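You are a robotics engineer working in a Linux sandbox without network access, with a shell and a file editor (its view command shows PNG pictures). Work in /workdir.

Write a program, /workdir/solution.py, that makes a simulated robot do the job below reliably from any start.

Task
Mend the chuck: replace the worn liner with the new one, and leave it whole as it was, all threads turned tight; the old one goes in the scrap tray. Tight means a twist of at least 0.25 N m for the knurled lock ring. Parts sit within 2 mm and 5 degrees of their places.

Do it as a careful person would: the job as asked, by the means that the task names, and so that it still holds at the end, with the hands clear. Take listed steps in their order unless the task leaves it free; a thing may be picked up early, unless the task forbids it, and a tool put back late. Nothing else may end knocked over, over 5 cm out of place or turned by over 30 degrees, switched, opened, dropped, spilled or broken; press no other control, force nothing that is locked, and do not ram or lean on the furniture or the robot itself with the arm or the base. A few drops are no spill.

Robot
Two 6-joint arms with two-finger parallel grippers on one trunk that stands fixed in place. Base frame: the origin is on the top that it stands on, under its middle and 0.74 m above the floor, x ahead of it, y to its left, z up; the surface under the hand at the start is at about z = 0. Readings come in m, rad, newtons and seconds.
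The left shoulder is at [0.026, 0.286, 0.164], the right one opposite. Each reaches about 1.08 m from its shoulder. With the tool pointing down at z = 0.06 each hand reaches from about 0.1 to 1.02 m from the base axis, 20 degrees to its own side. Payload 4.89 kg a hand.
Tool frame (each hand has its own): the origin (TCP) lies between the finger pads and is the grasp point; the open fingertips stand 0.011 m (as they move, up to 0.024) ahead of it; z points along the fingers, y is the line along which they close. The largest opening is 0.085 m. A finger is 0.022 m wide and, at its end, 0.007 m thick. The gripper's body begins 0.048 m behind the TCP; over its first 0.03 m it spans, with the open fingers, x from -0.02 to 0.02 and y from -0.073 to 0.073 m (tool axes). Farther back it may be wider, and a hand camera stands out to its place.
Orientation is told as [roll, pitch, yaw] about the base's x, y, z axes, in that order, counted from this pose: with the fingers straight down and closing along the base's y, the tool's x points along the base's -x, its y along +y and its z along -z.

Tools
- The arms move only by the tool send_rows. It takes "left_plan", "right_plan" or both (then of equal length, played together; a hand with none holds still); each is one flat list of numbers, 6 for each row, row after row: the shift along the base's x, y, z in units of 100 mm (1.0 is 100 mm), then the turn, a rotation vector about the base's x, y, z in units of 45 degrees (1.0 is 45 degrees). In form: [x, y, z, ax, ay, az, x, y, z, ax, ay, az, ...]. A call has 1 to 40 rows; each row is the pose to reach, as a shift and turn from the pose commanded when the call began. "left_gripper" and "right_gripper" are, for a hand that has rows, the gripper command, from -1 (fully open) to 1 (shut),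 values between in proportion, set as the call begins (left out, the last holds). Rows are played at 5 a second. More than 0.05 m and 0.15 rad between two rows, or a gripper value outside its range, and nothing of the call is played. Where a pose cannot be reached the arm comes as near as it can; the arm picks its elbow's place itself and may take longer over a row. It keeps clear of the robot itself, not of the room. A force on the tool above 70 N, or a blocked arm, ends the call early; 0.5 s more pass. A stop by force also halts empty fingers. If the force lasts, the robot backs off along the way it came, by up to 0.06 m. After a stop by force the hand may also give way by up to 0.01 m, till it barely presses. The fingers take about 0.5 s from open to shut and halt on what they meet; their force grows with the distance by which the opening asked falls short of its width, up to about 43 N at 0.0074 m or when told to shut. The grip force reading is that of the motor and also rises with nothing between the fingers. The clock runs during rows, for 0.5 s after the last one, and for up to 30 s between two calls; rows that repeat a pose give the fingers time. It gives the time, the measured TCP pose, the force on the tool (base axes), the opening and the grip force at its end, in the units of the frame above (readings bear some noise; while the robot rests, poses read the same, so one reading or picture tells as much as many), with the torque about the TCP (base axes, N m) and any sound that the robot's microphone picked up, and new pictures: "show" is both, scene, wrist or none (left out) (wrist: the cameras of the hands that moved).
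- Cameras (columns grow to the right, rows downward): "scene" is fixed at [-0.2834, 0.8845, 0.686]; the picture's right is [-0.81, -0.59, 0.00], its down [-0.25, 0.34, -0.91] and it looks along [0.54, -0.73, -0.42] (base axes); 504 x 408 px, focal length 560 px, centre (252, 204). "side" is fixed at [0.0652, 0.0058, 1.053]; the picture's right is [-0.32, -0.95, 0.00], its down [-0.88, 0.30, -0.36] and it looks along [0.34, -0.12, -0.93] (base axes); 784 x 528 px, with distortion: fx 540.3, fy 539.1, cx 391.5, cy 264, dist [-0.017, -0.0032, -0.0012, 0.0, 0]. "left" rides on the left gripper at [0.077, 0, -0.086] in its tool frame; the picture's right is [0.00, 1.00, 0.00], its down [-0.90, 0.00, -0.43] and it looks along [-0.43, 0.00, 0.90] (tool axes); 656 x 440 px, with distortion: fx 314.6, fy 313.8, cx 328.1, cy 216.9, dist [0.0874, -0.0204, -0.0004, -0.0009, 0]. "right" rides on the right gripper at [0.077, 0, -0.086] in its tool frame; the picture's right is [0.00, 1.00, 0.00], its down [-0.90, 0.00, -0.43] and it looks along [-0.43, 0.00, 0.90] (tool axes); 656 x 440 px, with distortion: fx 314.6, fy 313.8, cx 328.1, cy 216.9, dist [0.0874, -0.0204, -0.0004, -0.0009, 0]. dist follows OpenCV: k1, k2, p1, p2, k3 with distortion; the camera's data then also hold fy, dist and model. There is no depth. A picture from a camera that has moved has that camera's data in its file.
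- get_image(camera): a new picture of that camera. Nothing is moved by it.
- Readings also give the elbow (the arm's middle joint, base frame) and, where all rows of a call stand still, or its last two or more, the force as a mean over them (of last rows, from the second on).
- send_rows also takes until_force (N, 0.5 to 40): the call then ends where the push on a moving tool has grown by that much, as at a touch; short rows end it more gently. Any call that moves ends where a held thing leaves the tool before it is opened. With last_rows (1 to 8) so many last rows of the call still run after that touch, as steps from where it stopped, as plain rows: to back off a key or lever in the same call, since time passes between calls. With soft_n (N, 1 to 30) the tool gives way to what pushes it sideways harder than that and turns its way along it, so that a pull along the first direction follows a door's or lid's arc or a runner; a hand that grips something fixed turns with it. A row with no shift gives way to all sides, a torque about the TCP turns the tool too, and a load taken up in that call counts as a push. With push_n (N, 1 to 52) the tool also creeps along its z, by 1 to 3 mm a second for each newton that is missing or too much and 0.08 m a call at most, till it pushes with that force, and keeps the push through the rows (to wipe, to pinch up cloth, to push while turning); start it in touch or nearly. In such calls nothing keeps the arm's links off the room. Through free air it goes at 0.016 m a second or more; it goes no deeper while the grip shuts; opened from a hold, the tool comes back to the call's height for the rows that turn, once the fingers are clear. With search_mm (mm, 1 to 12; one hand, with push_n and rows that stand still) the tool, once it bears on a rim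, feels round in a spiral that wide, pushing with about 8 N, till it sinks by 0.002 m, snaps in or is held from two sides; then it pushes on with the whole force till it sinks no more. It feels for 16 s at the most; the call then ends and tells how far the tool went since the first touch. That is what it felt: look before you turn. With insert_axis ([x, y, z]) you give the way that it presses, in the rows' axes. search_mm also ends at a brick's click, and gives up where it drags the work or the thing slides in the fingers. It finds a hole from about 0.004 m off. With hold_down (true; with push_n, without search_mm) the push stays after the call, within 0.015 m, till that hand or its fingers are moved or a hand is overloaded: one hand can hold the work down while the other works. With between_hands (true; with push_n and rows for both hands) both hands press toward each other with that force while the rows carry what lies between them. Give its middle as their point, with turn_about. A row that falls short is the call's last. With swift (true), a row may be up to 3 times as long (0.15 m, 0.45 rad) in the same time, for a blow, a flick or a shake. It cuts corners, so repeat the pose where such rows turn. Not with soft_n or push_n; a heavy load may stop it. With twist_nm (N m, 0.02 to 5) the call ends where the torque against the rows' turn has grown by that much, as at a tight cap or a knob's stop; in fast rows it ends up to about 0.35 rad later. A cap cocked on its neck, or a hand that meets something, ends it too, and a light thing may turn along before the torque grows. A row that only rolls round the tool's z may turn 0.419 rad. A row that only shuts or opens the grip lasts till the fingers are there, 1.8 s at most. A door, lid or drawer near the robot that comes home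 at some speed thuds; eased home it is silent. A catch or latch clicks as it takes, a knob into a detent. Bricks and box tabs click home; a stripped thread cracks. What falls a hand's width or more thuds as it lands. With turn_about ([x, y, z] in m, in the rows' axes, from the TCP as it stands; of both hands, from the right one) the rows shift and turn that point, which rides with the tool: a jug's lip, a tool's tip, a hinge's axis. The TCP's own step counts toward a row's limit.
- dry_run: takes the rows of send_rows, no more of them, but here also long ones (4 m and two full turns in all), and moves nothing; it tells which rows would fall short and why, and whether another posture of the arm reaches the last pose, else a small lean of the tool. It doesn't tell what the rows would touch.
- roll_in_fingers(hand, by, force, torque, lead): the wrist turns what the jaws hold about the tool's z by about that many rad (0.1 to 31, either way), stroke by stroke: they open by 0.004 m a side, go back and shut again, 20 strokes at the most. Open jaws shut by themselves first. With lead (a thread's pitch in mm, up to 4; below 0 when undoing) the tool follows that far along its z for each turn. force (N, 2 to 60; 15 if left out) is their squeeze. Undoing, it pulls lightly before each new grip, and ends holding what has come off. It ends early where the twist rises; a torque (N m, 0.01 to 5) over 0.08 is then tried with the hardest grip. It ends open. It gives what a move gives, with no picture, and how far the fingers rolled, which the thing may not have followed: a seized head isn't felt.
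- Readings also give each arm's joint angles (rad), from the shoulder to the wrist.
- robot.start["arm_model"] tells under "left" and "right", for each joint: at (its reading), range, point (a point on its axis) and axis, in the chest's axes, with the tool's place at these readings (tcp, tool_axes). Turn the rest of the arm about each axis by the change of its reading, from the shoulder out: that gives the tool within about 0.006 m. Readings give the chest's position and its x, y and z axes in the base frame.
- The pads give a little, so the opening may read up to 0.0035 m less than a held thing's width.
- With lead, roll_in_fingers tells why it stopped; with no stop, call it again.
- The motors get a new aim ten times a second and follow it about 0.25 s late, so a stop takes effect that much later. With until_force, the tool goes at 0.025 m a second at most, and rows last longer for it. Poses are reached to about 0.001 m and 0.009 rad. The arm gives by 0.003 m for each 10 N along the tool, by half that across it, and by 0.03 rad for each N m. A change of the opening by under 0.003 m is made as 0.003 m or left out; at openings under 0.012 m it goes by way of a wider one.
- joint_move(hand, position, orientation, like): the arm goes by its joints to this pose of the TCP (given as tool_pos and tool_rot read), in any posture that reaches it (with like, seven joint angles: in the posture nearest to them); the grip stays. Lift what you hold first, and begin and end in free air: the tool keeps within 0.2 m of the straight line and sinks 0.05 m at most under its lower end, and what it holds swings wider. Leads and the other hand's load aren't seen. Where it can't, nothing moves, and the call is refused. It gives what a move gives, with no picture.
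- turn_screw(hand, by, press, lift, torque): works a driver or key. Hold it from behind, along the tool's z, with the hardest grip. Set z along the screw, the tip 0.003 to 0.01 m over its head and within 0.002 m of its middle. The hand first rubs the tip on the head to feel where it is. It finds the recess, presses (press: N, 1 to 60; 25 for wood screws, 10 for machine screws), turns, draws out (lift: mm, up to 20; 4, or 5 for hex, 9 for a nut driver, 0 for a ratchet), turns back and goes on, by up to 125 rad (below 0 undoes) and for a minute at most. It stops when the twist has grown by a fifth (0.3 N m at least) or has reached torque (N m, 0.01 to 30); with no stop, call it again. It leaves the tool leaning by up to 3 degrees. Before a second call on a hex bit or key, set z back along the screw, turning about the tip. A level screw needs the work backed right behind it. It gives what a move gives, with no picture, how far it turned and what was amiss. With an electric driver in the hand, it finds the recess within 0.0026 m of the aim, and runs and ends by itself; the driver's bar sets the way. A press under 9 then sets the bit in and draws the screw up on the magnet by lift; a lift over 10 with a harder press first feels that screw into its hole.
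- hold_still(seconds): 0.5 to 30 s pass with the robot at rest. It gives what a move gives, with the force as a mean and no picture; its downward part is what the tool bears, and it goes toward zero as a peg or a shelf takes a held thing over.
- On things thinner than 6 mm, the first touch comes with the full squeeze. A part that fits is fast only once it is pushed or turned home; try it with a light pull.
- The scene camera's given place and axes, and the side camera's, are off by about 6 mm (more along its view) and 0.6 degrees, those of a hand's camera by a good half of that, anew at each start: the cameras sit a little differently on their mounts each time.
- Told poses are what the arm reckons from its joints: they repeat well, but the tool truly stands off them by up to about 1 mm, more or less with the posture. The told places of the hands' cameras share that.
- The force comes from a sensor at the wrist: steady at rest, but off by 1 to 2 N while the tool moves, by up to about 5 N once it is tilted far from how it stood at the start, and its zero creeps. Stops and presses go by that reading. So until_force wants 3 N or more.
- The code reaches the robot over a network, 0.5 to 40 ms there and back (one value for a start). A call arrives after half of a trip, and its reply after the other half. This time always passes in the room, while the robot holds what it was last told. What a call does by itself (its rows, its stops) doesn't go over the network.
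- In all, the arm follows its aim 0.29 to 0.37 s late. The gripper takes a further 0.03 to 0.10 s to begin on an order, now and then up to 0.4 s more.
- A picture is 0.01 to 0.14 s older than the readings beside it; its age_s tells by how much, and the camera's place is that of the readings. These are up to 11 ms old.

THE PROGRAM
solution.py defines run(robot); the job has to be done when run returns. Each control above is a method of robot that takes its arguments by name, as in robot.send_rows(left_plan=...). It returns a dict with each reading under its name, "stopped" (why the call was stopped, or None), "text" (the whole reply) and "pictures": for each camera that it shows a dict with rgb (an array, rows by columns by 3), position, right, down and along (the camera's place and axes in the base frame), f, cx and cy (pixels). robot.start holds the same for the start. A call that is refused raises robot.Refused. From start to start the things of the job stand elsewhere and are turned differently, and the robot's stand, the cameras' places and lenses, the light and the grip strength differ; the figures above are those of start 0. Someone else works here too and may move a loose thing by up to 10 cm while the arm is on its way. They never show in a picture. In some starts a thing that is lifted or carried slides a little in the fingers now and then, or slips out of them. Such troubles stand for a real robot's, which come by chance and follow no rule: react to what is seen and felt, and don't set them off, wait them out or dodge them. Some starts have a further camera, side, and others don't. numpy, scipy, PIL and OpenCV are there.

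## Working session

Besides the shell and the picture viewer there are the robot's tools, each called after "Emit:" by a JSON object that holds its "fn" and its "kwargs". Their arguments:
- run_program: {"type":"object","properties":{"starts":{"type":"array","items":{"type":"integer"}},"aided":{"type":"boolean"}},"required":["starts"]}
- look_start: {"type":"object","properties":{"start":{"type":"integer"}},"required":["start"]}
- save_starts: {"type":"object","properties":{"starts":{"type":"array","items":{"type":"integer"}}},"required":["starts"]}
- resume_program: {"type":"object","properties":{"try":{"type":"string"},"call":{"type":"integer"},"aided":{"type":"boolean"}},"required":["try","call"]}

Start 0 reads:
t: 0.0
left_tool_pos: [0.5846, 0.1475, 0.2707]
left_tool_rot: [0.0, 0.0, 0.0]
left_contact_force: [0.0, 0.0, 0.0]
left_torque: [0.0, 0.0, 0.0]
left_gripper_width: 0.0852
left_grasp_force: 0.1
left_joint angles: [0.25, 0.213, 0.0, 1.529, 1.742, 1.571, 0.25]
left_elbow: [0.1448, 0.3909, 0.5789]
right_tool_pos: [0.5898, -0.4128, 0.3485]
right_tool_rot: [0.0, -0.002, 0.0]
right_contact_force: [0.0, 0.0, 0.0]
right_torque: [0.0, 0.0, 0.0]
right_gripper_width: 0.0852
right_grasp_force: 0.0
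right_joint angles: [-0.243, 0.049, 0.0, 1.517, 1.566, 1.571, -0.243]
right_elbow: [0.0818, -0.418, 0.589]
chest position: [0.0, -0.0, 0.164]
chest axes: [[1.0, 0.0, 0.0], [0.0, 1.0, 0.0], [0.0, 0.0, 1.0]]
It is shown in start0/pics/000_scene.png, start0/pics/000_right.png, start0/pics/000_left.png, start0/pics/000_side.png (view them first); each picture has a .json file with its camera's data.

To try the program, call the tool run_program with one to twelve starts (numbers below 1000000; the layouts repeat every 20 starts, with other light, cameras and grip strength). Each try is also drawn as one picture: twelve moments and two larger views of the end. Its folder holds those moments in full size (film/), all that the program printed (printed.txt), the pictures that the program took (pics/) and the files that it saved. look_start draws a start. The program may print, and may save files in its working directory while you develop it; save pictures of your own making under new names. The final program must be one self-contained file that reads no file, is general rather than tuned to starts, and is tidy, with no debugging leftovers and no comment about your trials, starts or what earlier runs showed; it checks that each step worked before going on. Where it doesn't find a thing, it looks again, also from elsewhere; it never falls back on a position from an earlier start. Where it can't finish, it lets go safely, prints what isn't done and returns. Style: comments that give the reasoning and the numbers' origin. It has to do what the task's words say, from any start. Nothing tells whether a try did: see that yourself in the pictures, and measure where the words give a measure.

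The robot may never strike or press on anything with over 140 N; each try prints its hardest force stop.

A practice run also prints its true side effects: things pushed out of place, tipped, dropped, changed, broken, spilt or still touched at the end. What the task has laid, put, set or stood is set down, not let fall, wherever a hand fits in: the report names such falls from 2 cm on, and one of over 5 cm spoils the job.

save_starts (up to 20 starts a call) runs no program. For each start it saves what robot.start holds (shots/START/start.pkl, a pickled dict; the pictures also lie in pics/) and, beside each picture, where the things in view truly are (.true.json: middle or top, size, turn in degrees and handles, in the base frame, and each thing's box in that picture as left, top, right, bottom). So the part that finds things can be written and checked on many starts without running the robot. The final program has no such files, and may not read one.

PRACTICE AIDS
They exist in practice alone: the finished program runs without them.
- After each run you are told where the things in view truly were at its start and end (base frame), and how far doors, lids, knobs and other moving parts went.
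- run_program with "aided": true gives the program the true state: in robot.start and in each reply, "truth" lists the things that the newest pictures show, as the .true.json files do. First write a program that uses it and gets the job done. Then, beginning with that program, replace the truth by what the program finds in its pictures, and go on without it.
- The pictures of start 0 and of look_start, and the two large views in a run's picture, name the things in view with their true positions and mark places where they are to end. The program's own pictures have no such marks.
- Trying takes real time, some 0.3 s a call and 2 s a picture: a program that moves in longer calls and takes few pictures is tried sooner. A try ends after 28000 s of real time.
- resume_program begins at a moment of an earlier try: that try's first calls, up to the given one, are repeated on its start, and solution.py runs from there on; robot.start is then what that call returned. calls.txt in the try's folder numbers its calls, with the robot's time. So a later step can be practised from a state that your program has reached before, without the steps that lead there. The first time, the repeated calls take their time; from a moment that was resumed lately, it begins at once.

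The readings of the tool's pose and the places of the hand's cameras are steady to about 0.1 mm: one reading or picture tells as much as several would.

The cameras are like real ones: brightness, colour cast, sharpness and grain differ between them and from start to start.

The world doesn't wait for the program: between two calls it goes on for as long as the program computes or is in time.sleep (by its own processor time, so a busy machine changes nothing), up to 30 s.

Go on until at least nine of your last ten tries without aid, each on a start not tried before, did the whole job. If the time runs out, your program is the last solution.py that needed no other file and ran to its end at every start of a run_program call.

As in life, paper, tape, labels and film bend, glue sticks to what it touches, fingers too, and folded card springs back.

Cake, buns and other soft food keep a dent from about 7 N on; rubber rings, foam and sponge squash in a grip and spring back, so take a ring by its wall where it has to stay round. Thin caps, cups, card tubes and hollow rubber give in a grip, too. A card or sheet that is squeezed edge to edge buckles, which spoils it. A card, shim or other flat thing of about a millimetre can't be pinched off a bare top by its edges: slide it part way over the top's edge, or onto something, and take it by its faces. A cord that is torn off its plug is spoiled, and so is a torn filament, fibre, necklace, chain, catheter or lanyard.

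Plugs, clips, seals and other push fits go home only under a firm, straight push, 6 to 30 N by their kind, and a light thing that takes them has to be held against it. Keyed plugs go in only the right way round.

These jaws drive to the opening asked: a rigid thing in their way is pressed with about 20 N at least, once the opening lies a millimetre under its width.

```bash
cd /workdir; ls -laR . | head -50; for f in start0/pics/*.json; do echo $f; cat $f; echo; done; nproc; python3 -V
```

```text
.:
total 16
drwxr-xr-x  4 agent agent 4096 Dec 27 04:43 .
drwxr-xr-x 22 root  root  4096 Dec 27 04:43 ..
drwxr-xr-x  2 agent agent 4096 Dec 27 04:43 pics
drwxr-xr-x  3 agent agent 4096 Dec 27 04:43 start0

./pics:
total 8
drwxr-xr-x 2 agent agent 4096 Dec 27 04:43 .
drwxr-xr-x 4 agent agent 4096 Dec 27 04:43 ..

./start0:
total 12
drwxr-xr-x 3 agent agent 4096 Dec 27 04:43 .
drwxr-xr-x 4 agent agent 4096 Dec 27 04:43 ..
drwxr-xr-x 2 agent agent 4096 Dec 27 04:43 pics

./start0/pics:
total 1528
drwxr-xr-x 2 agent agent   4096 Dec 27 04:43 .
drwxr-xr-x 3 agent agent   4096 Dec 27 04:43 ..
-rw-r--r-- 1 agent agent    277 Jan  1  1970 000_left.json
-rw-r--r-- 1 agent agent 415354 Jan  1  1970 000_left.png
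-rw-r--r-- 1 agent agent    270 Jan  1  1970 000_right.json
-rw-r--r-- 1 agent agent 291253 Jan  1  1970 000_right.png
-rw-r--r-- 1 agent agent    199 Jan  1  1970 000_scene.json
-rw-r--r-- 1 agent agent 294927 Jan  1  1970 000_scene.png
-rw-r--r-- 1 agent agent    273 Jan  1  1970 000_side.json
-rw-r--r-- 1 agent agent 526140 Jan  1  1970 000_side.png
start0/pics/000_left.json
{"position": [0.5073, 0.1476, 0.3574], "right": [0.0004, 1.0, -0.0004], "down": [0.9026, -0.0003, 0.4303], "along": [0.4303, -0.0005, -0.9026], "f": 314.6, "cx": 328.1, "cy": 216.9, "fy": 313.8, "dist": [0.0874, -0.0204, -0.0004, -0.0009, 0], "model": "radial", "age_s": 0.048}
start0/pics/000_right.json
{"position": [0.5125, -0.4126, 0.4338], "right": [-0.0, 1.0, 0.0002], "down": [0.9022, 0.0, 0.4313], "along": [0.4313, 0.0001, -0.9022], "f": 314.6, "cx": 328.1, "cy": 216.9, "fy": 313.8, "dist": [0.0874, -0.0204, -0.0004, -0.0009, 0], "model": "radial", "age_s": 0.052}
start0/pics/000_scene.json
{"position": [-0.2834, 0.8845, 0.686], "right": [-0.8067, -0.5909, 0.0], "down": [-0.2504, 0.3419, -0.9058], "along": [0.5352, -0.7307, -0.4238], "f": 560.5, "cx": 252.0, "cy": 204.0, "age_s": 0.049}
start0/pics/000_side.json
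{"position": [0.0652, 0.0058, 1.053], "right": [-0.3192, -0.9477, 0.0], "down": [-0.8838, 0.2977, -0.3609], "along": [0.342, -0.1152, -0.9326], "f": 540.3, "cx": 391.5, "cy": 264.0, "fy": 539.1, "dist": [-0.017, -0.0032, -0.0012, 0.0, 0], "model": "radial", "age_s": 0.046}
2
Python 3.13.15
```

View /workdir/start0/pics/000_scene.png

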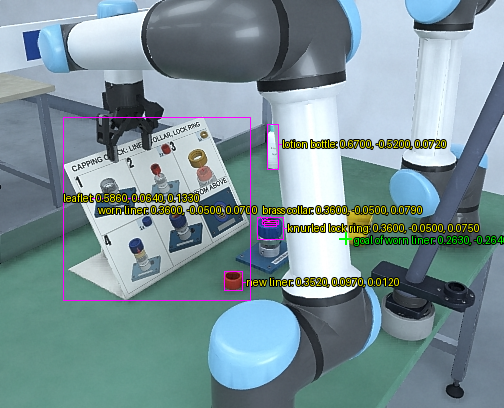

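View /workdir/start0/pics/000_side.png

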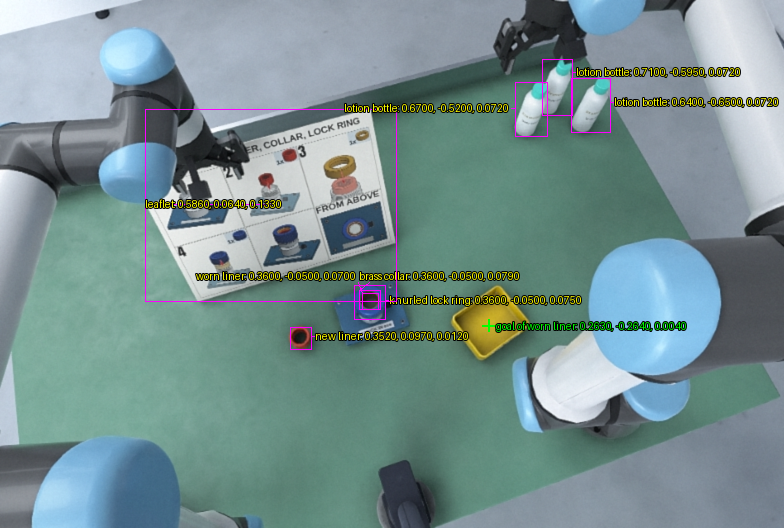

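View /workdir/start0/pics/000_left.png

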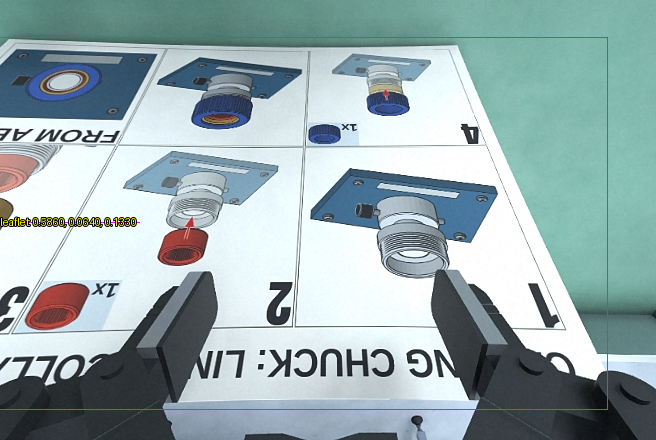

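View /workdir/start0/pics/000_right.png

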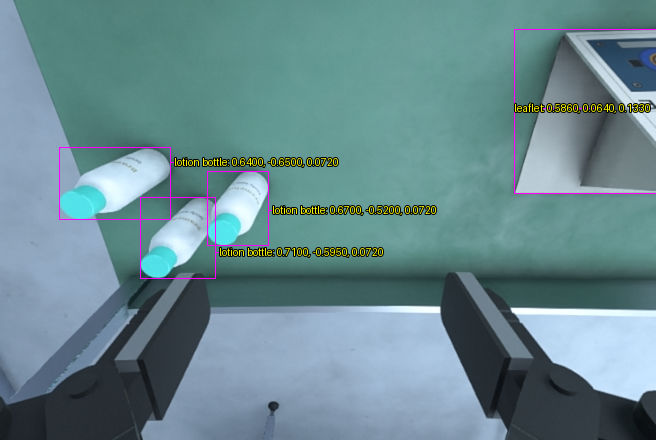

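Emit:
{"fn": "save_starts", "kwargs": {"starts": [0,1,2,3,4,5,6,7,8,9,10,11,12,13,14,15,16,17,18,19]}}

```text
shots/0: start.pkl, pics/000_scene.true.json, pics/000_right.true.json, pics/000_left.true.json, pics/000_side.true.json
shots/1: start.pkl, pics/000_scene.true.json, pics/000_right.true.json, pics/000_left.true.json, pics/000_side.true.json
shots/2: start.pkl, pics/000_scene.true.json, pics/000_right.true.json, pics/000_left.true.json, pics/000_side.true.json
shots/3: start.pkl, pics/000_scene.true.json, pics/000_right.true.json, pics/000_left.true.json, pics/000_side.true.json
shots/4: start.pkl, pics/000_scene.true.json, pics/000_right.true.json, pics/000_left.true.json, pics/000_side.true.json
shots/5: start.pkl, pics/000_scene.true.json, pics/000_right.true.json, pics/000_left.true.json, pics/000_side.true.json
shots/6: start.pkl, pics/000_scene.true.json, pics/000_right.true.json, pics/000_left.true.json, pics/000_side.true.json
shots/7: start.pkl, pics/000_scene.true.json, pics/000_right.true.json, pics/000_left.true.json, pics/000_side.true.json
shots/8: start.pkl, pics/000_scene.true.json, pics/000_right.true.json, pics/000_left.true.json, pics/000_side.true.json
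shots/9: start.pkl, pics/000_scene.true.json, pics/000_right.true.json, pics/000_left.true.json, pics/000_side.true.json
shots/10: start.pkl, pics/000_scene.true.json, pics/000_right.true.json, pics/000_left.true.json, pics/000_side.true.json
shots/11: start.pkl, pics/000_scene.true.json, pics/000_right.true.json, pics/000_left.true.json, pics/000_side.true.json
start 12: the simulator could not run this start; take another
shots/13: start.pkl, pics/000_scene.true.json, pics/000_right.true.json, pics/000_left.true.json, pics/000_side.true.json
shots/14: start.pkl, pics/000_scene.true.json, pics/000_right.true.json, pics/000_left.true.json, pics/000_side.true.json
shots/15: start.pkl, pics/000_scene.true.json, pics/000_right.true.json, pics/000_left.true.json, pics/000_side.true.json
shots/16: start.pkl, pics/000_scene.true.json, pics/000_right.true.json, pics/000_left.true.json, pics/000_side.true.json
shots/17: start.pkl, pics/000_scene.true.json, pics/000_right.true.json, pics/000_left.true.json, pics/000_side.true.json
shots/18: start.pkl, pics/000_scene.true.json, pics/000_right.true.json, pics/000_left.true.json, pics/000_side.true.json
shots/19: start.pkl, pics/000_scene.true.json, pics/000_right.true.json, pics/000_left.true.json, pics/000_side.true.json
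```

```bash
cd /workdir; ls shots/0 shots/0/pics; for f in shots/0/pics/*.true.json; do echo $f; cat $f; echo; done; python3 -c "
import pickle,pprint
s=pickle.load(open('shots/0/start.pkl','rb'))
for k,v in s.items():
    if k=='pictures':
        for c,p in v.items(): print(c,{a:(b.shape if hasattr(b,'shape') and a=='rgb' else b) for a,b in p.items()})
    else: print(k, repr(v))
"
```

```text
shots/0:
pics
start.pkl

shots/0/pics:
000_left.json
000_left.png
000_left.true.json
000_right.json
000_right.png
000_right.true.json
000_scene.json
000_scene.png
000_scene.true.json
000_side.json
000_side.png
000_side.true.json
shots/0/pics/000_left.true.json
{"time_s": 0.0, "things": [{"name": "new liner", "centre": [0.352, 0.097, 0.012], "size": [0.04, 0.04, 0.024], "yaw": -57.0, "tilt": 0, "foot_top_z": [0.0, 0.024]}, {"name": "brass collar", "centre": [0.36, -0.05, 0.079], "size": [0.049, 0.049, 0.016], "yaw": -90.0, "tilt": 0, "foot_top_z": [0.071, 0.086]}, {"name": "knurled lock ring", "centre": [0.36, -0.05, 0.075], "size": [0.058, 0.058, 0.03], "yaw": -90.0, "tilt": 0, "foot_top_z": [0.06, 0.09]}, {"name": "worn liner", "centre": [0.36, -0.05, 0.07], "size": [0.04, 0.04, 0.024], "yaw": -90.0, "tilt": 0, "foot_top_z": [0.058, 0.082]}, {"name": "scrap tray", "top": [0.263, -0.264, 0.004], "size": [0.104, 0.084], "yaw": -73.0}, {"name": "leaflet", "centre": [0.586, 0.064, 0.133], "size": [0.42, 0.193, 0.265], "yaw": -90.0, "tilt": 0, "foot_top_z": [0.0, 0.265], "box": [-21, 37, 607, 409]}, {"name": "lotion bottle", "centre": [0.67, -0.52, 0.072], "size": [0.046, 0.046, 0.143], "yaw": -110.0, "tilt": 0, "foot_top_z": [0.0, 0.143]}, {"name": "lotion bottle", "centre": [0.71, -0.595, 0.072], "size": [0.046, 0.046, 0.143], "yaw": -96.0, "tilt": 0, "foot_top_z": [0.0, 0.143]},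 {"name": "lotion bottle", "centre": [0.64, -0.65, 0.072], "size": [0.046, 0.046, 0.143], "yaw": -82.0, "tilt": 0, "foot_top_z": [0.0, 0.143]}]}
shots/0/pics/000_right.true.json
{"time_s": 0.0, "things": [{"name": "new liner", "centre": [0.352, 0.097, 0.012], "size": [0.04, 0.04, 0.024], "yaw": -57.0, "tilt": 0, "foot_top_z": [0.0, 0.024]}, {"name": "brass collar", "centre": [0.36, -0.05, 0.079], "size": [0.049, 0.049, 0.016], "yaw": -90.0, "tilt": 0, "foot_top_z": [0.071, 0.086]}, {"name": "knurled lock ring", "centre": [0.36, -0.05, 0.075], "size": [0.058, 0.058, 0.03], "yaw": -90.0, "tilt": 0, "foot_top_z": [0.06, 0.09]}, {"name": "worn liner", "centre": [0.36, -0.05, 0.07], "size": [0.04, 0.04, 0.024], "yaw": -90.0, "tilt": 0, "foot_top_z": [0.058, 0.082]}, {"name": "scrap tray", "top": [0.263, -0.264, 0.004], "size": [0.104, 0.084], "yaw": -73.0}, {"name": "leaflet", "centre": [0.586, 0.064, 0.133], "size": [0.42, 0.193, 0.265], "yaw": -90.0, "tilt": 0, "foot_top_z": [0.0, 0.265], "box": [514, 29, 675, 193]}, {"name": "lotion bottle", "centre": [0.67, -0.52, 0.072], "size": [0.046, 0.046, 0.143], "yaw": -110.0, "tilt": 0, "foot_top_z": [0.0, 0.143], "box": [207, 171, 268, 245]}, {"name": "lotion bottle", "centre": [0.71, -0.595, 0.072], "size": [0.046, 0.046, 0.143], "yaw": -96.0, "tilt": 0, "foot_top_z": [0.0, 0.143], "box": [140, 197, 215, 278]}, {"name": "lotion bottle", "centre": [0.64, -0.65, 0.072], "size": [0.046, 0.046, 0.143], "yaw": -82.0, "tilt": 0, "foot_top_z": [0.0, 0.143], "box": [59, 147, 170, 219]}]}
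shots/0/pics/000_scene.true.json
{"time_s": 0.0, "things": [{"name": "new liner", "centre": [0.352, 0.097, 0.012], "size": [0.04, 0.04, 0.024], "yaw": -57.0, "tilt": 0, "foot_top_z": [0.0, 0.024], "box": [224, 271, 242, 290]}, {"name": "brass collar", "centre": [0.36, -0.05, 0.079], "size": [0.049, 0.049, 0.016], "yaw": -90.0, "tilt": 0, "foot_top_z": [0.071, 0.086], "box": [262, 220, 278, 224]}, {"name": "knurled lock ring", "centre": [0.36, -0.05, 0.075], "size": [0.058, 0.058, 0.03], "yaw": -90.0, "tilt": 0, "foot_top_z": [0.06, 0.09], "box": [257, 217, 283, 239]}, {"name": "worn liner", "centre": [0.36, -0.05, 0.07], "size": [0.04, 0.04, 0.024], "yaw": -90.0, "tilt": 0, "foot_top_z": [0.058, 0.082], "box": [264, 222, 276, 226]}, {"name": "scrap tray", "top": [0.263, -0.264, 0.004], "size": [0.104, 0.084], "yaw": -73.0}, {"name": "leaflet", "centre": [0.586, 0.064, 0.133], "size": [0.42, 0.193, 0.265], "yaw": -90.0, "tilt": 0, "foot_top_z": [0.0, 0.265], "box": [63, 117, 250, 300]}, {"name": "lotion bottle", "centre": [0.67, -0.52, 0.072], "size": [0.046, 0.046, 0.143], "yaw": -110.0, "tilt": 0, "foot_top_z": [0.0, 0.143], "box": [267, 124, 278, 169]}, {"name": "lotion bottle", "centre": [0.71, -0.595, 0.072], "size": [0.046, 0.046, 0.143], "yaw": -96.0, "tilt": 0, "foot_top_z": [0.0, 0.143]}, {"name": "lotion bottle", "centre": [0.64, -0.65, 0.072], "size": [0.046, 0.046, 0.143], "yaw": -82.0, "tilt": 0, "foot_top_z": [0.0, 0.143]}]}
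shots/0/pics/000_side.true.json
{"time_s": 0.0, "things": [{"name": "new liner", "centre": [0.352, 0.097, 0.012], "size": [0.04, 0.04, 0.024], "yaw": -57.0, "tilt": 0, "foot_top_z": [0.0, 0.024], "box": [290, 327, 311, 349]}, {"name": "brass collar", "centre": [0.36, -0.05, 0.079], "size": [0.049, 0.049, 0.016], "yaw": -90.0, "tilt": 0, "foot_top_z": [0.071, 0.086], "box": [359, 290, 380, 309]}, {"name": "knurled lock ring", "centre": [0.36, -0.05, 0.075], "size": [0.058, 0.058, 0.03], "yaw": -90.0, "tilt": 0, "foot_top_z": [0.06, 0.09], "box": [354, 285, 385, 319]}, {"name": "worn liner", "centre": [0.36, -0.05, 0.07], "size": [0.04, 0.04, 0.024], "yaw": -90.0, "tilt": 0, "foot_top_z": [0.058, 0.082], "box": [362, 293, 378, 309]}, {"name": "scrap tray", "top": [0.263, -0.264, 0.004], "size": [0.104, 0.084], "yaw": -73.0}, {"name": "leaflet", "centre": [0.586, 0.064, 0.133], "size": [0.42, 0.193, 0.265], "yaw": -90.0, "tilt": 0, "foot_top_z": [0.0, 0.265], "box": [145, 109, 396, 301]}, {"name": "lotion bottle", "centre": [0.67, -0.52, 0.072], "size": [0.046, 0.046, 0.143], "yaw": -110.0, "tilt": 0, "foot_top_z": [0.0, 0.143], "box": [515, 82, 547, 136]}, {"name": "lotion bottle", "centre": [0.71, -0.595, 0.072], "size": [0.046, 0.046, 0.143], "yaw": -96.0, "tilt": 0, "foot_top_z": [0.0, 0.143], "box": [542, 59, 572, 115]}, {"name": "lotion bottle", "centre": [0.64, -0.65, 0.072], "size": [0.046, 0.046, 0.143], "yaw": -82.0, "tilt": 0, "foot_top_z": [0.0, 0.143], "box": [571, 78, 610, 132]}]}
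stopped None
text 't: 0.0\nleft_tool_pos: [0.5846, 0.1475, 0.2707]\nleft_tool_rot: [0.0, 0.0, 0.0]\nleft_contact_force: [0.0, 0.0, 0.0]\nleft_torque: [0.0, 0.0, 0.0]\nleft_gripper_width: 0.0852\nleft_grasp_force: 0.1\nleft_joint angles: [0.25, 0.213, 0.0, 1.529, 1.742, 1.571, 0.25]\nleft_elbow: [0.1448, 0.3909, 0.5789]\nright_tool_pos: [0.5898, -0.4128, 0.3485]\nright_tool_rot: [0.0, -0.002, 0.0]\nright_contact_force: [0.0, 0.0, 0.0]\nright_torque: [0.0, 0.0, 0.0]\nright_gripper_width: 0.0852\nright_grasp_force: 0.0\nright_joint angles: [-0.243, 0.049, 0.0, 1.517, 1.566, 1.571, -0.243]\nright_elbow: [0.0818, -0.418, 0.589]\nchest position: [0.0, -0.0, 0.164]\nchest axes: [[1.0, 0.0, 0.0], [0.0, 1.0, 0.0], [0.0, 0.0, 1.0]]'
t 0.0
left_tool_pos [0.5846, 0.1475, 0.2707]
left_tool_rot [0.0, 0.0, 0.0]
left_contact_force [0.0, 0.0, 0.0]
left_torque [0.0, 0.0, 0.0]
left_gripper_width 0.0852
left_grasp_force 0.1
left_joint angles [0.25, 0.213, 0.0, 1.529, 1.742, 1.571, 0.25]
left_elbow [0.1448, 0.3909, 0.5789]
right_tool_pos [0.5898, -0.4128, 0.3485]
right_tool_rot [0.0, -0.002, 0.0]
right_contact_force [0.0, 0.0, 0.0]
right_torque [0.0, 0.0, 0.0]
right_gripper_width 0.0852
right_grasp_force 0.0
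right_joint angles [-0.243, 0.049, 0.0, 1.517, 1.566, 1.571, -0.243]
right_elbow [0.0818, -0.418, 0.589]
chest position [0.0, -0.0, 0.164]
chest axes [[1.0, 0.0, 0.0], [0.0, 1.0, 0.0], [0.0, 0.0, 1.0]]
scene {'position': array([-0.2834,  0.8845,  0.686 ]), 'right': array([-0.8067, -0.5909,  0.    ]), 'down': array([-0.2504,  0.3419, -0.9058]), 'along': array([ 0.5352, -0.7307, -0.4238]), 'f': 560.5, 'cx': 252.0, 'cy': 204.0, 'age_s': 0.049, 'rgb': (408, 504, 3)}
right {'position': array([ 0.5125, -0.4126,  0.4338]), 'right': array([-0.e+00,  1.e+00,  2.e-04]), 'down': array([0.9022, 0.    , 0.4313]), 'along': array([ 4.313e-01,  1.000e-04, -9.022e-01]), 'f': 314.6, 'cx': 328.1, 'cy': 216.9, 'fy': 313.8, 'dist': array([ 0.0874, -0.0204, -0.0004, -0.0009,  0.    ]), 'model': 'radial', 'age_s': 0.052, 'rgb': (440, 656, 3)}
left {'position': array([0.5073, 0.1476, 0.3574]), 'right': array([ 4.e-04,  1.e+00, -4.e-04]), 'down': array([ 9.026e-01, -3.000e-04,  4.303e-01]), 'along': array([ 4.303e-01, -5.000e-04, -9.026e-01]), 'f': 314.6, 'cx': 328.1, 'cy': 216.9, 'fy': 313.8, 'dist': array([ 0.0874, -0.0204, -0.0004, -0.0009,  0.    ]), 'model': 'radial', 'age_s': 0.048, 'rgb': (440, 656, 3)}
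side {'position': array([0.0652, 0.0058, 1.053 ]), 'right': array([-0.3192, -0.9477,  0.    ]), 'down': array([-0.8838,  0.2977, -0.3609]), 'along': array([ 0.342 , -0.1152, -0.9326]), 'f': 540.3, 'cx': 391.5, 'cy': 264.0, 'fy': 539.1, 'dist': array([-0.017 , -0.0032, -0.0012,  0.    ,  0.    ]), 'model': 'radial', 'age_s': 0.046, 'rgb': (528, 784, 3)}
arm_model {'left': {'at': [0.25011, 0.21223, 0.0, 1.52961, 1.74219, 1.57027, 0.24993], 'range': [[-2.96706, 2.96706], [-1.65806, 1.95477], [0.0, 0.0], [0.03491, 2.86234], [-1.15192, 4.76475], [-2.96706, 2.96706], [-3.05433, 3.05433]], 'point': [[0.06, 0.42, 0.0], [0.0258, 0.2863, 0.0], [0.0258, 0.2863, 0.0], [0.145, 0.3911, 0.4155], [0.5193, 0.2954, 0.3487], [0.4878, 0.1724, 0.3487], [0.5847, 0.1476, 0.2488]], 'axis': [[0.0, 0.0, -1.0], [0.2476, 0.9689, 0.0], [0.0, 0.0, 0.0], [0.2476, 0.9689, 0.0], [-0.2476, -0.9689, 0.0], [0.9689, -0.2476, 0.0003], [-0.0001, 0.0006, 1.0]], 'slides': [False, False, False, False, False, False, False], 'tcp': [0.5847, 0.1475, 0.1067], 'tool_axes': [[-1.0, 0.0002, -0.0001], [0.0002, 1.0, -0.0006], [0.0001, -0.0006, -1.0]]}, 'right': {'at': [-0.24208, 0.04817, 0.0, 1.51721, 1.56643, 1.57062, -0.24243], 'range': [[-2.96706, 2.96706], [-1.65806, 1.95477], [0.0, 0.0], [0.03491, 2.86234], [-1.15192, 4.76475], [-2.96706, 2.96706], [-3.05433, 3.05433]], 'point': [[0.06, -0.42, 0.0], [0.0931, -0.286, 0.0], [0.0931, -0.286, 0.0], [0.0815, -0.4181, 0.4245], [0.4621, -0.5121, 0.4267], [0.4925, -0.3888, 0.4267], [0.5897, -0.4128, 0.3268]], 'axis': [[0.0, 0.0, 1.0], [0.2398, 0.9708, 0.0], [0.0, 0.0, 0.0], [0.2398, 0.9708, 0.0], [-0.2398, -0.9708, 0.0], [-0.9708, 0.2398, -0.0011], [0.0011, -0.0001, -1.0]], 'slides': [False, False, False, False, False, False, False], 'tcp': [0.5899, -0.4128, 0.1847], 'tool_axes':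 [[-1.0, -0.0003, -0.0011], [-0.0003, 1.0, -0.0001], [0.0011, -0.0001, -1.0]]}}
```

```bash
cd /workdir; cat > summ.py <<'E'
import pickle,json,glob,os,numpy as np
from PIL import Image
for i in range(20):
    if not os.path.exists(f'shots/{i}/start.pkl'): continue
    s=pickle.load(open(f'shots/{i}/start.pkl','rb'))
    t=json.load(open(f'shots/{i}/pics/000_scene.true.json'))['things']
    print(i, list(s['pictures']), 'L',s['left_tool_pos'],s['left_tool_rot'],'R',s['right_tool_pos'],s['right_tool_rot'], s['chest position'], s['pictures']['left']['f'],s['pictures']['left']['rgb'].shape)
    for x in t: print('    ',x['name'],x.get('centre',x.get('top')),x['size'],x['yaw'],x.get('foot_top_z'))
E
python3 summ.py
```

```text
0 ['scene', 'right', 'left', 'side'] L [0.5846, 0.1475, 0.2707] [0.0, 0.0, 0.0] R [0.5898, -0.4128, 0.3485] [0.0, -0.002, 0.0] [0.0, -0.0, 0.164] 314.6 (440, 656, 3)
     new liner [0.352, 0.097, 0.012] [0.04, 0.04, 0.024] -57.0 [0.0, 0.024]
     brass collar [0.36, -0.05, 0.079] [0.049, 0.049, 0.016] -90.0 [0.071, 0.086]
     knurled lock ring [0.36, -0.05, 0.075] [0.058, 0.058, 0.03] -90.0 [0.06, 0.09]
     worn liner [0.36, -0.05, 0.07] [0.04, 0.04, 0.024] -90.0 [0.058, 0.082]
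     scrap tray [0.263, -0.264, 0.004] [0.104, 0.084] -73.0 None
     leaflet [0.586, 0.064, 0.133] [0.42, 0.193, 0.265] -90.0 [0.0, 0.265]
     lotion bottle [0.67, -0.52, 0.072] [0.046, 0.046, 0.143] -110.0 [0.0, 0.143]
     lotion bottle [0.71, -0.595, 0.072] [0.046, 0.046, 0.143] -96.0 [0.0, 0.143]
     lotion bottle [0.64, -0.65, 0.072] [0.046, 0.046, 0.143] -82.0 [0.0, 0.143]
1 ['scene', 'right', 'left', 'side'] L [0.6014, 0.3981, 0.3417] [0.0, 0.0, -0.002] R [0.4737, -0.0291, 0.2908] [0.0, 0.0, 0.0] [-0.0001, 0.0001, 0.1639] 314.6 (440, 656, 3)
     new liner [0.188, 0.116, 0.012] [0.04, 0.04, 0.024] -166.0 [0.0, 0.024]
     brass collar [0.36, 0.1, 0.079] [0.049, 0.049, 0.016] -90.0 [0.071, 0.086]
     knurled lock ring [0.36, 0.1, 0.075] [0.058, 0.058, 0.03] -90.0 [0.06, 0.09]
     worn liner [0.36, 0.1, 0.07] [0.04, 0.04, 0.024] -90.0 [0.058, 0.082]
     scrap tray [0.233, -0.003, 0.004] [0.104, 0.084] -80.0 None
     leaflet [0.602, 0.156, 0.133] [0.42, 0.193, 0.265] -109.0 [0.0, 0.265]
     scrap tray [0.233, -0.003, 0.018] [0.12, 0.1, 0.035] -80.0 [0.0, 0.035]
2 ['scene', 'right', 'left', 'side'] L [0.4672, 0.0849, 0.3749] [0.0, 0.0, 0.0] R [0.6051, -0.3385, 0.3097] [0.0, 0.0, 0.0] [0.0002, -0.0, 0.1639] 314.6 (440, 656, 3)
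     new liner [0.242, 0.117, 0.012] [0.04, 0.04, 0.024] -34.0 [0.0, 0.024]
     brass collar [0.31, -0.05, 0.079] [0.049, 0.049, 0.016] -90.0 [0.071, 0.086]
     knurled lock ring [0.31, -0.05, 0.075] [0.058, 0.058, 0.03] -90.0 [0.06, 0.09]
     worn liner [0.31, -0.05, 0.07] [0.04, 0.04, 0.024] -90.0 [0.058, 0.082]
     scrap tray [0.294, -0.226, 0.004] [0.104, 0.084] -61.0 None
     lotion bottle [0.62, -0.52, 0.072] [0.046, 0.046, 0.143] -110.0 [0.0, 0.143]
     leaflet [0.593, -0.104, 0.133] [0.42, 0.193, 0.265] -105.0 [0.0, 0.265]
     lotion bottle [0.66, -0.595, 0.072] [0.046, 0.046, 0.143] -96.0 [0.0, 0.143]
     lotion bottle [0.59, -0.65, 0.072] [0.046, 0.046, 0.143] -82.0 [0.0, 0.143]
     scrap tray [0.294, -0.226, 0.018] [0.12, 0.1, 0.035] -61.0 [0.0, 0.035]
3 ['scene', 'right', 'left', 'side'] L [0.4994, 0.2563, 0.2936] [0.0, 0.0, 0.0] R [0.5504, -0.109, 0.311] [0.0, 0.0, 0.0] [0.0002, -0.0001, 0.1639] 314.6 (440, 656, 3)
     new liner [0.461, 0.1, 0.012] [0.04, 0.04, 0.024] -45.0 [0.0, 0.024]
     brass collar [0.36, 0.1, 0.079] [0.049, 0.049, 0.016] -90.0 [0.071, 0.086]
     knurled lock ring [0.36, 0.1, 0.075] [0.058, 0.058, 0.03] -90.0 [0.06, 0.09]
     worn liner [0.36, 0.1, 0.07] [0.04, 0.04, 0.024] -90.0 [0.058, 0.082]
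     scrap tray [0.342, -0.07, 0.004] [0.104, 0.084] -115.0 None
     leaflet [0.635, 0.134, 0.133] [0.42, 0.193, 0.265] -88.0 [0.0, 0.265]
     scrap tray [0.342, -0.07, 0.018] [0.12, 0.1, 0.035] -115.0 [0.0, 0.035]
     lotion bottle [0.67, -0.37, 0.072] [0.046, 0.046, 0.143] -110.0 [0.0, 0.143]
     lotion bottle [0.71, -0.445, 0.072] [0.046, 0.046, 0.143] -96.0 [0.0, 0.143]
4 ['scene', 'right', 'left', 'side'] L [0.5899, 0.4512, 0.3425] [0.0, 0.0, 0.0] R [0.4661, -0.0887, 0.3495] [-0.001, -0.004, 0.002] [-0.0001, -0.0, 0.164] 314.6 (440, 656, 3)
     new liner [0.207, 0.248, 0.012] [0.04, 0.04, 0.024] -124.0 [0.0, 0.024]
     brass collar [0.36, 0.1, 0.079] [0.049, 0.049, 0.016] -90.0 [0.071, 0.086]
     knurled lock ring [0.36, 0.1, 0.075] [0.058, 0.058, 0.03] -90.0 [0.06, 0.09]
     worn liner [0.36, 0.1, 0.07] [0.04, 0.04, 0.024] -90.0 [0.058, 0.082]
     scrap tray [0.314, -0.072, 0.004] [0.104, 0.084] -101.0 None
     scrap tray [0.314, -0.072, 0.018] [0.12, 0.1, 0.035] -101.0 [0.0, 0.035]
     leaflet [0.616, 0.148, 0.133] [0.42, 0.193, 0.265] -108.0 [0.0, 0.265]
     lotion bottle [0.67, -0.37, 0.072] [0.046, 0.046, 0.143] -110.0 [0.0, 0.143]
5 ['scene', 'right', 'left', 'side'] L [0.6017, 0.2122, 0.305] [0.0, 0.0, 0.0] R [0.5209, -0.2092, 0.3604] [-0.003, -0.002, -0.002] [-0.0001, -0.0001, 0.164] 314.6 (440, 656, 3)
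     new liner [-0.004, 0.194, 0.012] [0.04, 0.04, 0.024] 65.0 [0.0, 0.024]
     brass collar [0.21, 0.0, 0.079] [0.049, 0.049, 0.016] -90.0 [0.071, 0.086]
     knurled lock ring [0.21, 0.0, 0.075] [0.058, 0.058, 0.03] -90.0 [0.06, 0.09]
     worn liner [0.21, 0.0, 0.07] [0.04, 0.04, 0.024] -90.0 [0.058, 0.082]
     scrap tray [0.193, -0.197, 0.004] [0.104, 0.084] -61.0 None
     leaflet [0.451, 0.051, 0.133] [0.42, 0.193, 0.265] -96.0 [0.0, 0.265]
     lotion bottle [0.52, -0.47, 0.072] [0.046, 0.046, 0.143] -110.0 [0.0, 0.143]
6 ['scene', 'right', 'left', 'side'] L [0.4944, 0.503, 0.3682] [0.0, 0.0, 0.0] R [0.4749, 0.003, 0.3315] [0.0, 0.0, 0.0] [0.0001, -0.0001, 0.1639] 314.6 (440, 656, 3)
     new liner [0.399, 0.313, 0.012] [0.04, 0.04, 0.024] -147.0 [0.0, 0.024]
     brass collar [0.36, 0.1, 0.079] [0.049, 0.049, 0.016] -90.0 [0.071, 0.086]
     knurled lock ring [0.36, 0.1, 0.075] [0.058, 0.058, 0.03] -90.0 [0.06, 0.09]
     worn liner [0.36, 0.1, 0.07] [0.04, 0.04, 0.024] -90.0 [0.058, 0.082]
     scrap tray [0.235, 0.092, 0.004] [0.104, 0.084] -83.0 None
     leaflet [0.576, 0.032, 0.133] [0.42, 0.193, 0.265] -87.0 [0.0, 0.265]
     scrap tray [0.235, 0.092, 0.018] [0.12, 0.1, 0.035] -83.0 [0.0, 0.035]
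7 ['scene', 'right', 'left', 'side'] L [0.4262, 0.4875, 0.2942] [0.0, 0.0, 0.0] R [0.5582, -0.0585, 0.3248] [0.0, 0.0, 0.0] [-0.0001, -0.0, 0.164] 314.6 (440, 656, 3)
     new liner [0.061, 0.149, 0.012] [0.04, 0.04, 0.024] -114.0 [0.0, 0.024]
     brass collar [0.26, 0.1, 0.079] [0.049, 0.049, 0.016] -90.0 [0.071, 0.086]
     knurled lock ring [0.26, 0.1, 0.075] [0.058, 0.058, 0.03] -90.0 [0.06, 0.09]
     worn liner [0.26, 0.1, 0.07] [0.04, 0.04, 0.024] -90.0 [0.058, 0.082]
     scrap tray [0.165, -0.064, 0.004] [0.104, 0.084] -67.0 None
     leaflet [0.57, 0.065, 0.133] [0.42, 0.193, 0.265] -90.0 [0.0, 0.265]
     lotion bottle [0.57, -0.37, 0.072] [0.046, 0.046, 0.143] -110.0 [0.0, 0.143]
8 ['scene', 'right', 'left', 'side'] L [0.5689, 0.3685, 0.2995] [0.0, 0.0, 0.0] R [0.533, -0.1749, 0.3565] [-0.002, -0.002, 0.002] [0.0001, -0.0, 0.164] 314.6 (440, 656, 3)
     new liner [0.228, 0.148, 0.012] [0.04, 0.04, 0.024] 76.0 [0.0, 0.024]
     brass collar [0.31, 0.05, 0.079] [0.049, 0.049, 0.016] -90.0 [0.071, 0.086]
     knurled lock ring [0.31, 0.05, 0.075] [0.058, 0.058, 0.03] -90.0 [0.06, 0.09]
     worn liner [0.31, 0.05, 0.07] [0.04, 0.04, 0.024] -90.0 [0.058, 0.082]
     scrap tray [0.368, -0.158, 0.004] [0.104, 0.084] -111.0 None
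     leaflet [0.604, -0.043, 0.133] [0.42, 0.193, 0.265] -91.0 [0.0, 0.265]
     scrap tray [0.368, -0.158, 0.018] [0.12, 0.1, 0.035] -111.0 [0.0, 0.035]
     lotion bottle [0.62, -0.42, 0.072] [0.046, 0.046, 0.143] -110.0 [0.0, 0.143]
9 ['scene', 'right', 'left', 'side'] L [0.5991, 0.426, 0.3252] [0.0, 0.002, 0.002] R [0.5467, -0.1251, 0.3416] [-0.002, 0.001, 0.002] [0.0, 0.0, 0.1639] 314.6 (440, 656, 3)
     new liner [0.251, 0.179, 0.012] [0.04, 0.04, 0.024] -165.0 [0.0, 0.024]
     brass collar [0.36, 0.1, 0.079] [0.049, 0.049, 0.016] -90.0 [0.071, 0.086]
     knurled lock ring [0.36, 0.1, 0.075] [0.058, 0.058, 0.03] -90.0 [0.06, 0.09]
     worn liner [0.36, 0.1, 0.07] [0.04, 0.04, 0.024] -90.0 [0.058, 0.082]
     scrap tray [0.423, -0.126, 0.004] [0.104, 0.084] -81.0 None
     scrap tray [0.423, -0.126, 0.018] [0.12, 0.1, 0.035] -81.0 [0.0, 0.035]
     leaflet [0.558, 0.17, 0.133] [0.42, 0.193, 0.265] -89.0 [0.0, 0.265]
     lotion bottle [0.67, -0.37, 0.072] [0.046, 0.046, 0.143] -110.0 [0.0, 0.143]
10 ['scene', 'right', 'left', 'side'] L [0.5224, 0.3312, 0.3516] [0.0, 0.002, 0.0] R [0.5451, -0.1322, 0.3031] [0.002, -0.002, 0.0] [0.0, 0.0001, 0.1641] 314.6 (440, 656, 3)
     new liner [0.168, -0.015, 0.012] [0.04, 0.04, 0.024] -168.0 [0.0, 0.024]
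     brass collar [0.31, 0.1, 0.079] [0.049, 0.049, 0.016] -90.0 [0.071, 0.086]
     knurled lock ring [0.31, 0.1, 0.075] [0.058, 0.058, 0.03] -90.0 [0.06, 0.09]
     worn liner [0.31, 0.1, 0.07] [0.04, 0.04, 0.024] -90.0 [0.058, 0.082]
     scrap tray [0.273, -0.07, 0.004] [0.104, 0.084] -74.0 None
     leaflet [0.537, 0.029, 0.133] [0.42, 0.193, 0.265] -77.0 [0.0, 0.265]
     lotion bottle [0.62, -0.37, 0.072] [0.046, 0.046, 0.143] -110.0 [0.0, 0.143]
     scrap tray [0.273, -0.07, 0.018] [0.12, 0.1, 0.035] -74.0 [0.0, 0.035]
     lotion bottle [0.66, -0.445, 0.072] [0.046, 0.046, 0.143] -96.0 [0.0, 0.143]
     lotion bottle [0.59, -0.5, 0.072] [0.046, 0.046, 0.143] -82.0 [0.0, 0.143]
11 ['scene', 'right', 'left', 'side'] L [0.4072, 0.4731, 0.3207] [0.0, 0.0, 0.0] R [0.388, 0.0249, 0.3342] [0.0, 0.0, -0.003] [0.0, 0.0001, 0.1638] 314.6 (440, 656, 3)
     new liner [0.177, 0.261, 0.012] [0.04, 0.04, 0.024] -139.0 [0.0, 0.024]
     brass collar [0.21, 0.1, 0.079] [0.049, 0.049, 0.016] -90.0 [0.071, 0.086]
     knurled lock ring [0.21, 0.1, 0.075] [0.058, 0.058, 0.03] -90.0 [0.06, 0.09]
     worn liner [0.21, 0.1, 0.07] [0.04, 0.04, 0.024] -90.0 [0.058, 0.082]
     scrap tray [0.131, -0.096, 0.004] [0.104, 0.084] -101.0 None
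     leaflet [0.4, -0.012, 0.133] [0.42, 0.193, 0.265] -94.0 [0.0, 0.265]
     scrap tray [0.131, -0.096, 0.018] [0.12, 0.1, 0.035] -101.0 [0.0, 0.035]
13 ['scene', 'right', 'left', 'side'] L [0.4983, 0.5451, 0.3321] [0.0, 0.002, -0.002] R [0.4751, 0.0139, 0.271] [0.0, -0.002, -0.002] [0.0, 0.0002, 0.1639] 314.6 (440, 656, 3)
     new liner [0.048, 0.179, 0.012] [0.04, 0.04, 0.024] -163.0 [0.0, 0.024]
     brass collar [0.31, 0.1, 0.079] [0.049, 0.049, 0.016] -90.0 [0.071, 0.086]
     knurled lock ring [0.31, 0.1, 0.075] [0.058, 0.058, 0.03] -90.0 [0.06, 0.09]
     worn liner [0.31, 0.1, 0.07] [0.04, 0.04, 0.024] -90.0 [0.058, 0.082]
     scrap tray [0.181, -0.054, 0.004] [0.104, 0.084] -76.0 None
     leaflet [0.624, 0.043, 0.133] [0.42, 0.193, 0.265] -97.0 [0.0, 0.265]
     scrap tray [0.181, -0.054, 0.018] [0.12, 0.1, 0.035] -76.0 [0.0, 0.035]
14 ['scene', 'right', 'left', 'side'] L [0.4765, 0.2966, 0.305] [0.0, 0.002, 0.0] R [0.5546, -0.0849, 0.336] [0.0, 0.0, 0.0] [0.0001, 0.0, 0.1638] 314.6 (440, 656, 3)
     new liner [0.203, 0.2, 0.012] [0.04, 0.04, 0.024] -35.0 [0.0, 0.024]
     brass collar [0.36, 0.1, 0.079] [0.049, 0.049, 0.016] -90.0 [0.071, 0.086]
     knurled lock ring [0.36, 0.1, 0.075] [0.058, 0.058, 0.03] -90.0 [0.06, 0.09]
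     worn liner [0.36, 0.1, 0.07] [0.04, 0.04, 0.024] -90.0 [0.058, 0.082]
     scrap tray [0.295, -0.091, 0.004] [0.104, 0.084] -102.0 None
     leaflet [0.57, 0.023, 0.133] [0.42, 0.193, 0.265] -86.0 [0.0, 0.265]
     lotion bottle [0.67, -0.37, 0.072] [0.046, 0.046, 0.143] -110.0 [0.0, 0.143]
     scrap tray [0.295, -0.091, 0.018] [0.12, 0.1, 0.035] -102.0 [0.0, 0.035]
15 ['scene', 'right', 'left', 'side'] L [0.6527, 0.3664, 0.2825] [0.002, 0.0, 0.001] R [0.5478, -0.1225, 0.2753] [0.0, -0.002, -0.002] [-0.0, -0.0001, 0.1641] 314.6 (440, 656, 3)
     new liner [0.23, 0.191, 0.012] [0.04, 0.04, 0.024] -163.0 [0.0, 0.024]
     brass collar [0.36, 0.05, 0.079] [0.049, 0.049, 0.016] -90.0 [0.071, 0.086]
     knurled lock ring [0.36, 0.05, 0.075] [0.058, 0.058, 0.03] -90.0 [0.06, 0.09]
     worn liner [0.36, 0.05, 0.07] [0.04, 0.04, 0.024] -90.0 [0.058, 0.082]
     scrap tray [0.271, -0.094, 0.004] [0.104, 0.084] -114.0 None
     leaflet [0.598, 0.119, 0.133] [0.42, 0.193, 0.265] -95.0 [0.0, 0.265]
     scrap tray [0.271, -0.094, 0.018] [0.12, 0.1, 0.035] -114.0 [0.0, 0.035]
     lotion bottle [0.67, -0.42, 0.072] [0.046, 0.046, 0.143] -110.0 [0.0, 0.143]
16 ['scene', 'right', 'left', 'side'] L [0.6204, 0.3466, 0.3376] [0.0, 0.0, 0.0] R [0.5328, -0.1765, 0.3738] [0.002, -0.002, 0.0] [-0.0001, -0.0, 0.164] 314.6 (440, 656, 3)
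     new liner [0.491, 0.022, 0.012] [0.04, 0.04, 0.024] 40.0 [0.0, 0.024]
     brass collar [0.36, 0.1, 0.079] [0.049, 0.049, 0.016] -90.0 [0.071, 0.086]
     knurled lock ring [0.36, 0.1, 0.075] [0.058, 0.058, 0.03] -90.0 [0.06, 0.09]
     worn liner [0.36, 0.1, 0.07] [0.04, 0.04, 0.024] -90.0 [0.058, 0.082]
     scrap tray [0.441, -0.145, 0.004] [0.104, 0.084] -57.0 None
     scrap tray [0.441, -0.145, 0.018] [0.12, 0.1, 0.035] -57.0 [0.0, 0.035]
     leaflet [0.68, 0.015, 0.133] [0.42, 0.193, 0.265] -103.0 [0.0, 0.265]
     lotion bottle [0.67, -0.37, 0.072] [0.046, 0.046, 0.143] -110.0 [0.0, 0.143]
     lotion bottle [0.71, -0.445, 0.072] [0.046, 0.046, 0.143] -96.0 [0.0, 0.143]
17 ['scene', 'right', 'left', 'side'] L [0.5159, 0.2206, 0.368] [0.0, 0.0, -0.002] R [0.5247, -0.1986, 0.3374] [-0.002, 0.0, 0.002] [-0.0001, -0.0001, 0.1639] 314.6 (440, 656, 3)
     new liner [0.209, 0.187, 0.012] [0.04, 0.04, 0.024] 82.0 [0.0, 0.024]
     brass collar [0.26, 0.05, 0.079] [0.049, 0.049, 0.016] -90.0 [0.071, 0.086]
     knurled lock ring [0.26, 0.05, 0.075] [0.058, 0.058, 0.03] -90.0 [0.06, 0.09]
     worn liner [0.26, 0.05, 0.07] [0.04, 0.04, 0.024] -90.0 [0.058, 0.082]
     scrap tray [0.236, -0.209, 0.004] [0.104, 0.084] -74.0 None
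     leaflet [0.493, 0.068, 0.133] [0.42, 0.193, 0.265] -87.0 [0.0, 0.265]
     lotion bottle [0.57, -0.42, 0.072] [0.046, 0.046, 0.143] -110.0 [0.0, 0.143]
     lotion bottle [0.61, -0.495, 0.072] [0.046, 0.046, 0.143] -96.0 [0.0, 0.143]
     scrap tray [0.236, -0.209, 0.018] [0.12, 0.1, 0.035] -74.0 [0.0, 0.035]
     lotion bottle [0.54, -0.55, 0.072] [0.046, 0.046, 0.143] -82.0 [0.0, 0.143]
18 ['scene', 'right', 'left', 'side'] L [0.5992, 0.2597, 0.3624] [0.0, 0.0, 0.0] R [0.5094, -0.2349, 0.3746] [0.0, 0.0, 0.0] [-0.0001, -0.0001, 0.164] 314.6 (440, 656, 3)
     new liner [0.345, -0.093, 0.012] [0.04, 0.04, 0.024] 160.0 [0.0, 0.024]
     brass collar [0.31, 0.05, 0.079] [0.049, 0.049, 0.016] -90.0 [0.071, 0.086]
     knurled lock ring [0.31, 0.05, 0.075] [0.058, 0.058, 0.03] -90.0 [0.06, 0.09]
     worn liner [0.31, 0.05, 0.07] [0.04, 0.04, 0.024] -90.0 [0.058, 0.082]
     scrap tray [0.194, -0.13, 0.004] [0.104, 0.084] -98.0 None
     leaflet [0.587, 0.054, 0.133] [0.42, 0.193, 0.265] -80.0 [0.0, 0.265]
     lotion bottle [0.62, -0.42, 0.072] [0.046, 0.046, 0.143] -110.0 [0.0, 0.143]
     lotion bottle [0.66, -0.495, 0.072] [0.046, 0.046, 0.143] -96.0 [0.0, 0.143]
19 ['scene', 'right', 'left', 'side'] L [0.5351, 0.1683, 0.3047] [0.0, 0.0, 0.0] R [0.4994, -0.2543, 0.3354] [0.0, 0.0, 0.0] [0.0001, 0.0, 0.1641] 314.6 (440, 656, 3)
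     new liner [0.011, 0.151, 0.012] [0.04, 0.04, 0.024] -178.0 [0.0, 0.024]
     brass collar [0.21, 0.0, 0.079] [0.049, 0.049, 0.016] -90.0 [0.071, 0.086]
     knurled lock ring [0.21, 0.0, 0.075] [0.058, 0.058, 0.03] -90.0 [0.06, 0.09]
     worn liner [0.21, 0.0, 0.07] [0.04, 0.04, 0.024] -90.0 [0.058, 0.082]
     scrap tray [0.177, -0.216, 0.004] [0.104, 0.084] -101.0 None
     leaflet [0.405, -0.026, 0.133] [0.42, 0.193, 0.265] -84.0 [0.0, 0.265]
     lotion bottle [0.52, -0.47, 0.072] [0.046, 0.046, 0.143] -110.0 [0.0, 0.143]
     lotion bottle [0.56, -0.545, 0.072] [0.046, 0.046, 0.143] -96.0 [0.0, 0.143]
     lotion bottle [0.49, -0.6, 0.072] [0.046, 0.046, 0.143] -82.0 [0.0, 0.143]
```

```bash
cd /workdir; cat > mont.py <<'E'
import pickle,os,sys,numpy as np,cv2
cam=sys.argv[1]; ims=[]
for i in range(20):
    if not os.path.exists(f'shots/{i}/start.pkl'): continue
    s=pickle.load(open(f'shots/{i}/start.pkl','rb'))
    if cam in s['pictures']:
        im=cv2.resize(s['pictures'][cam]['rgb'],(480,360),interpolation=cv2.INTER_AREA)[:,:,::-1].copy()
        cv2.putText(im,str(i),(5,25),0,1,(0,0,255),2); ims.append(im)
while len(ims)%4: ims.append(ims[0]*0)
cv2.imwrite(f'm_{cam}.png',np.vstack([np.hstack(ims[i:i+4]) for i in range(0,len(ims),4)]))
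E
for c in scene side left right; do python3 mont.py $c; done
```

```text
(no output)
```

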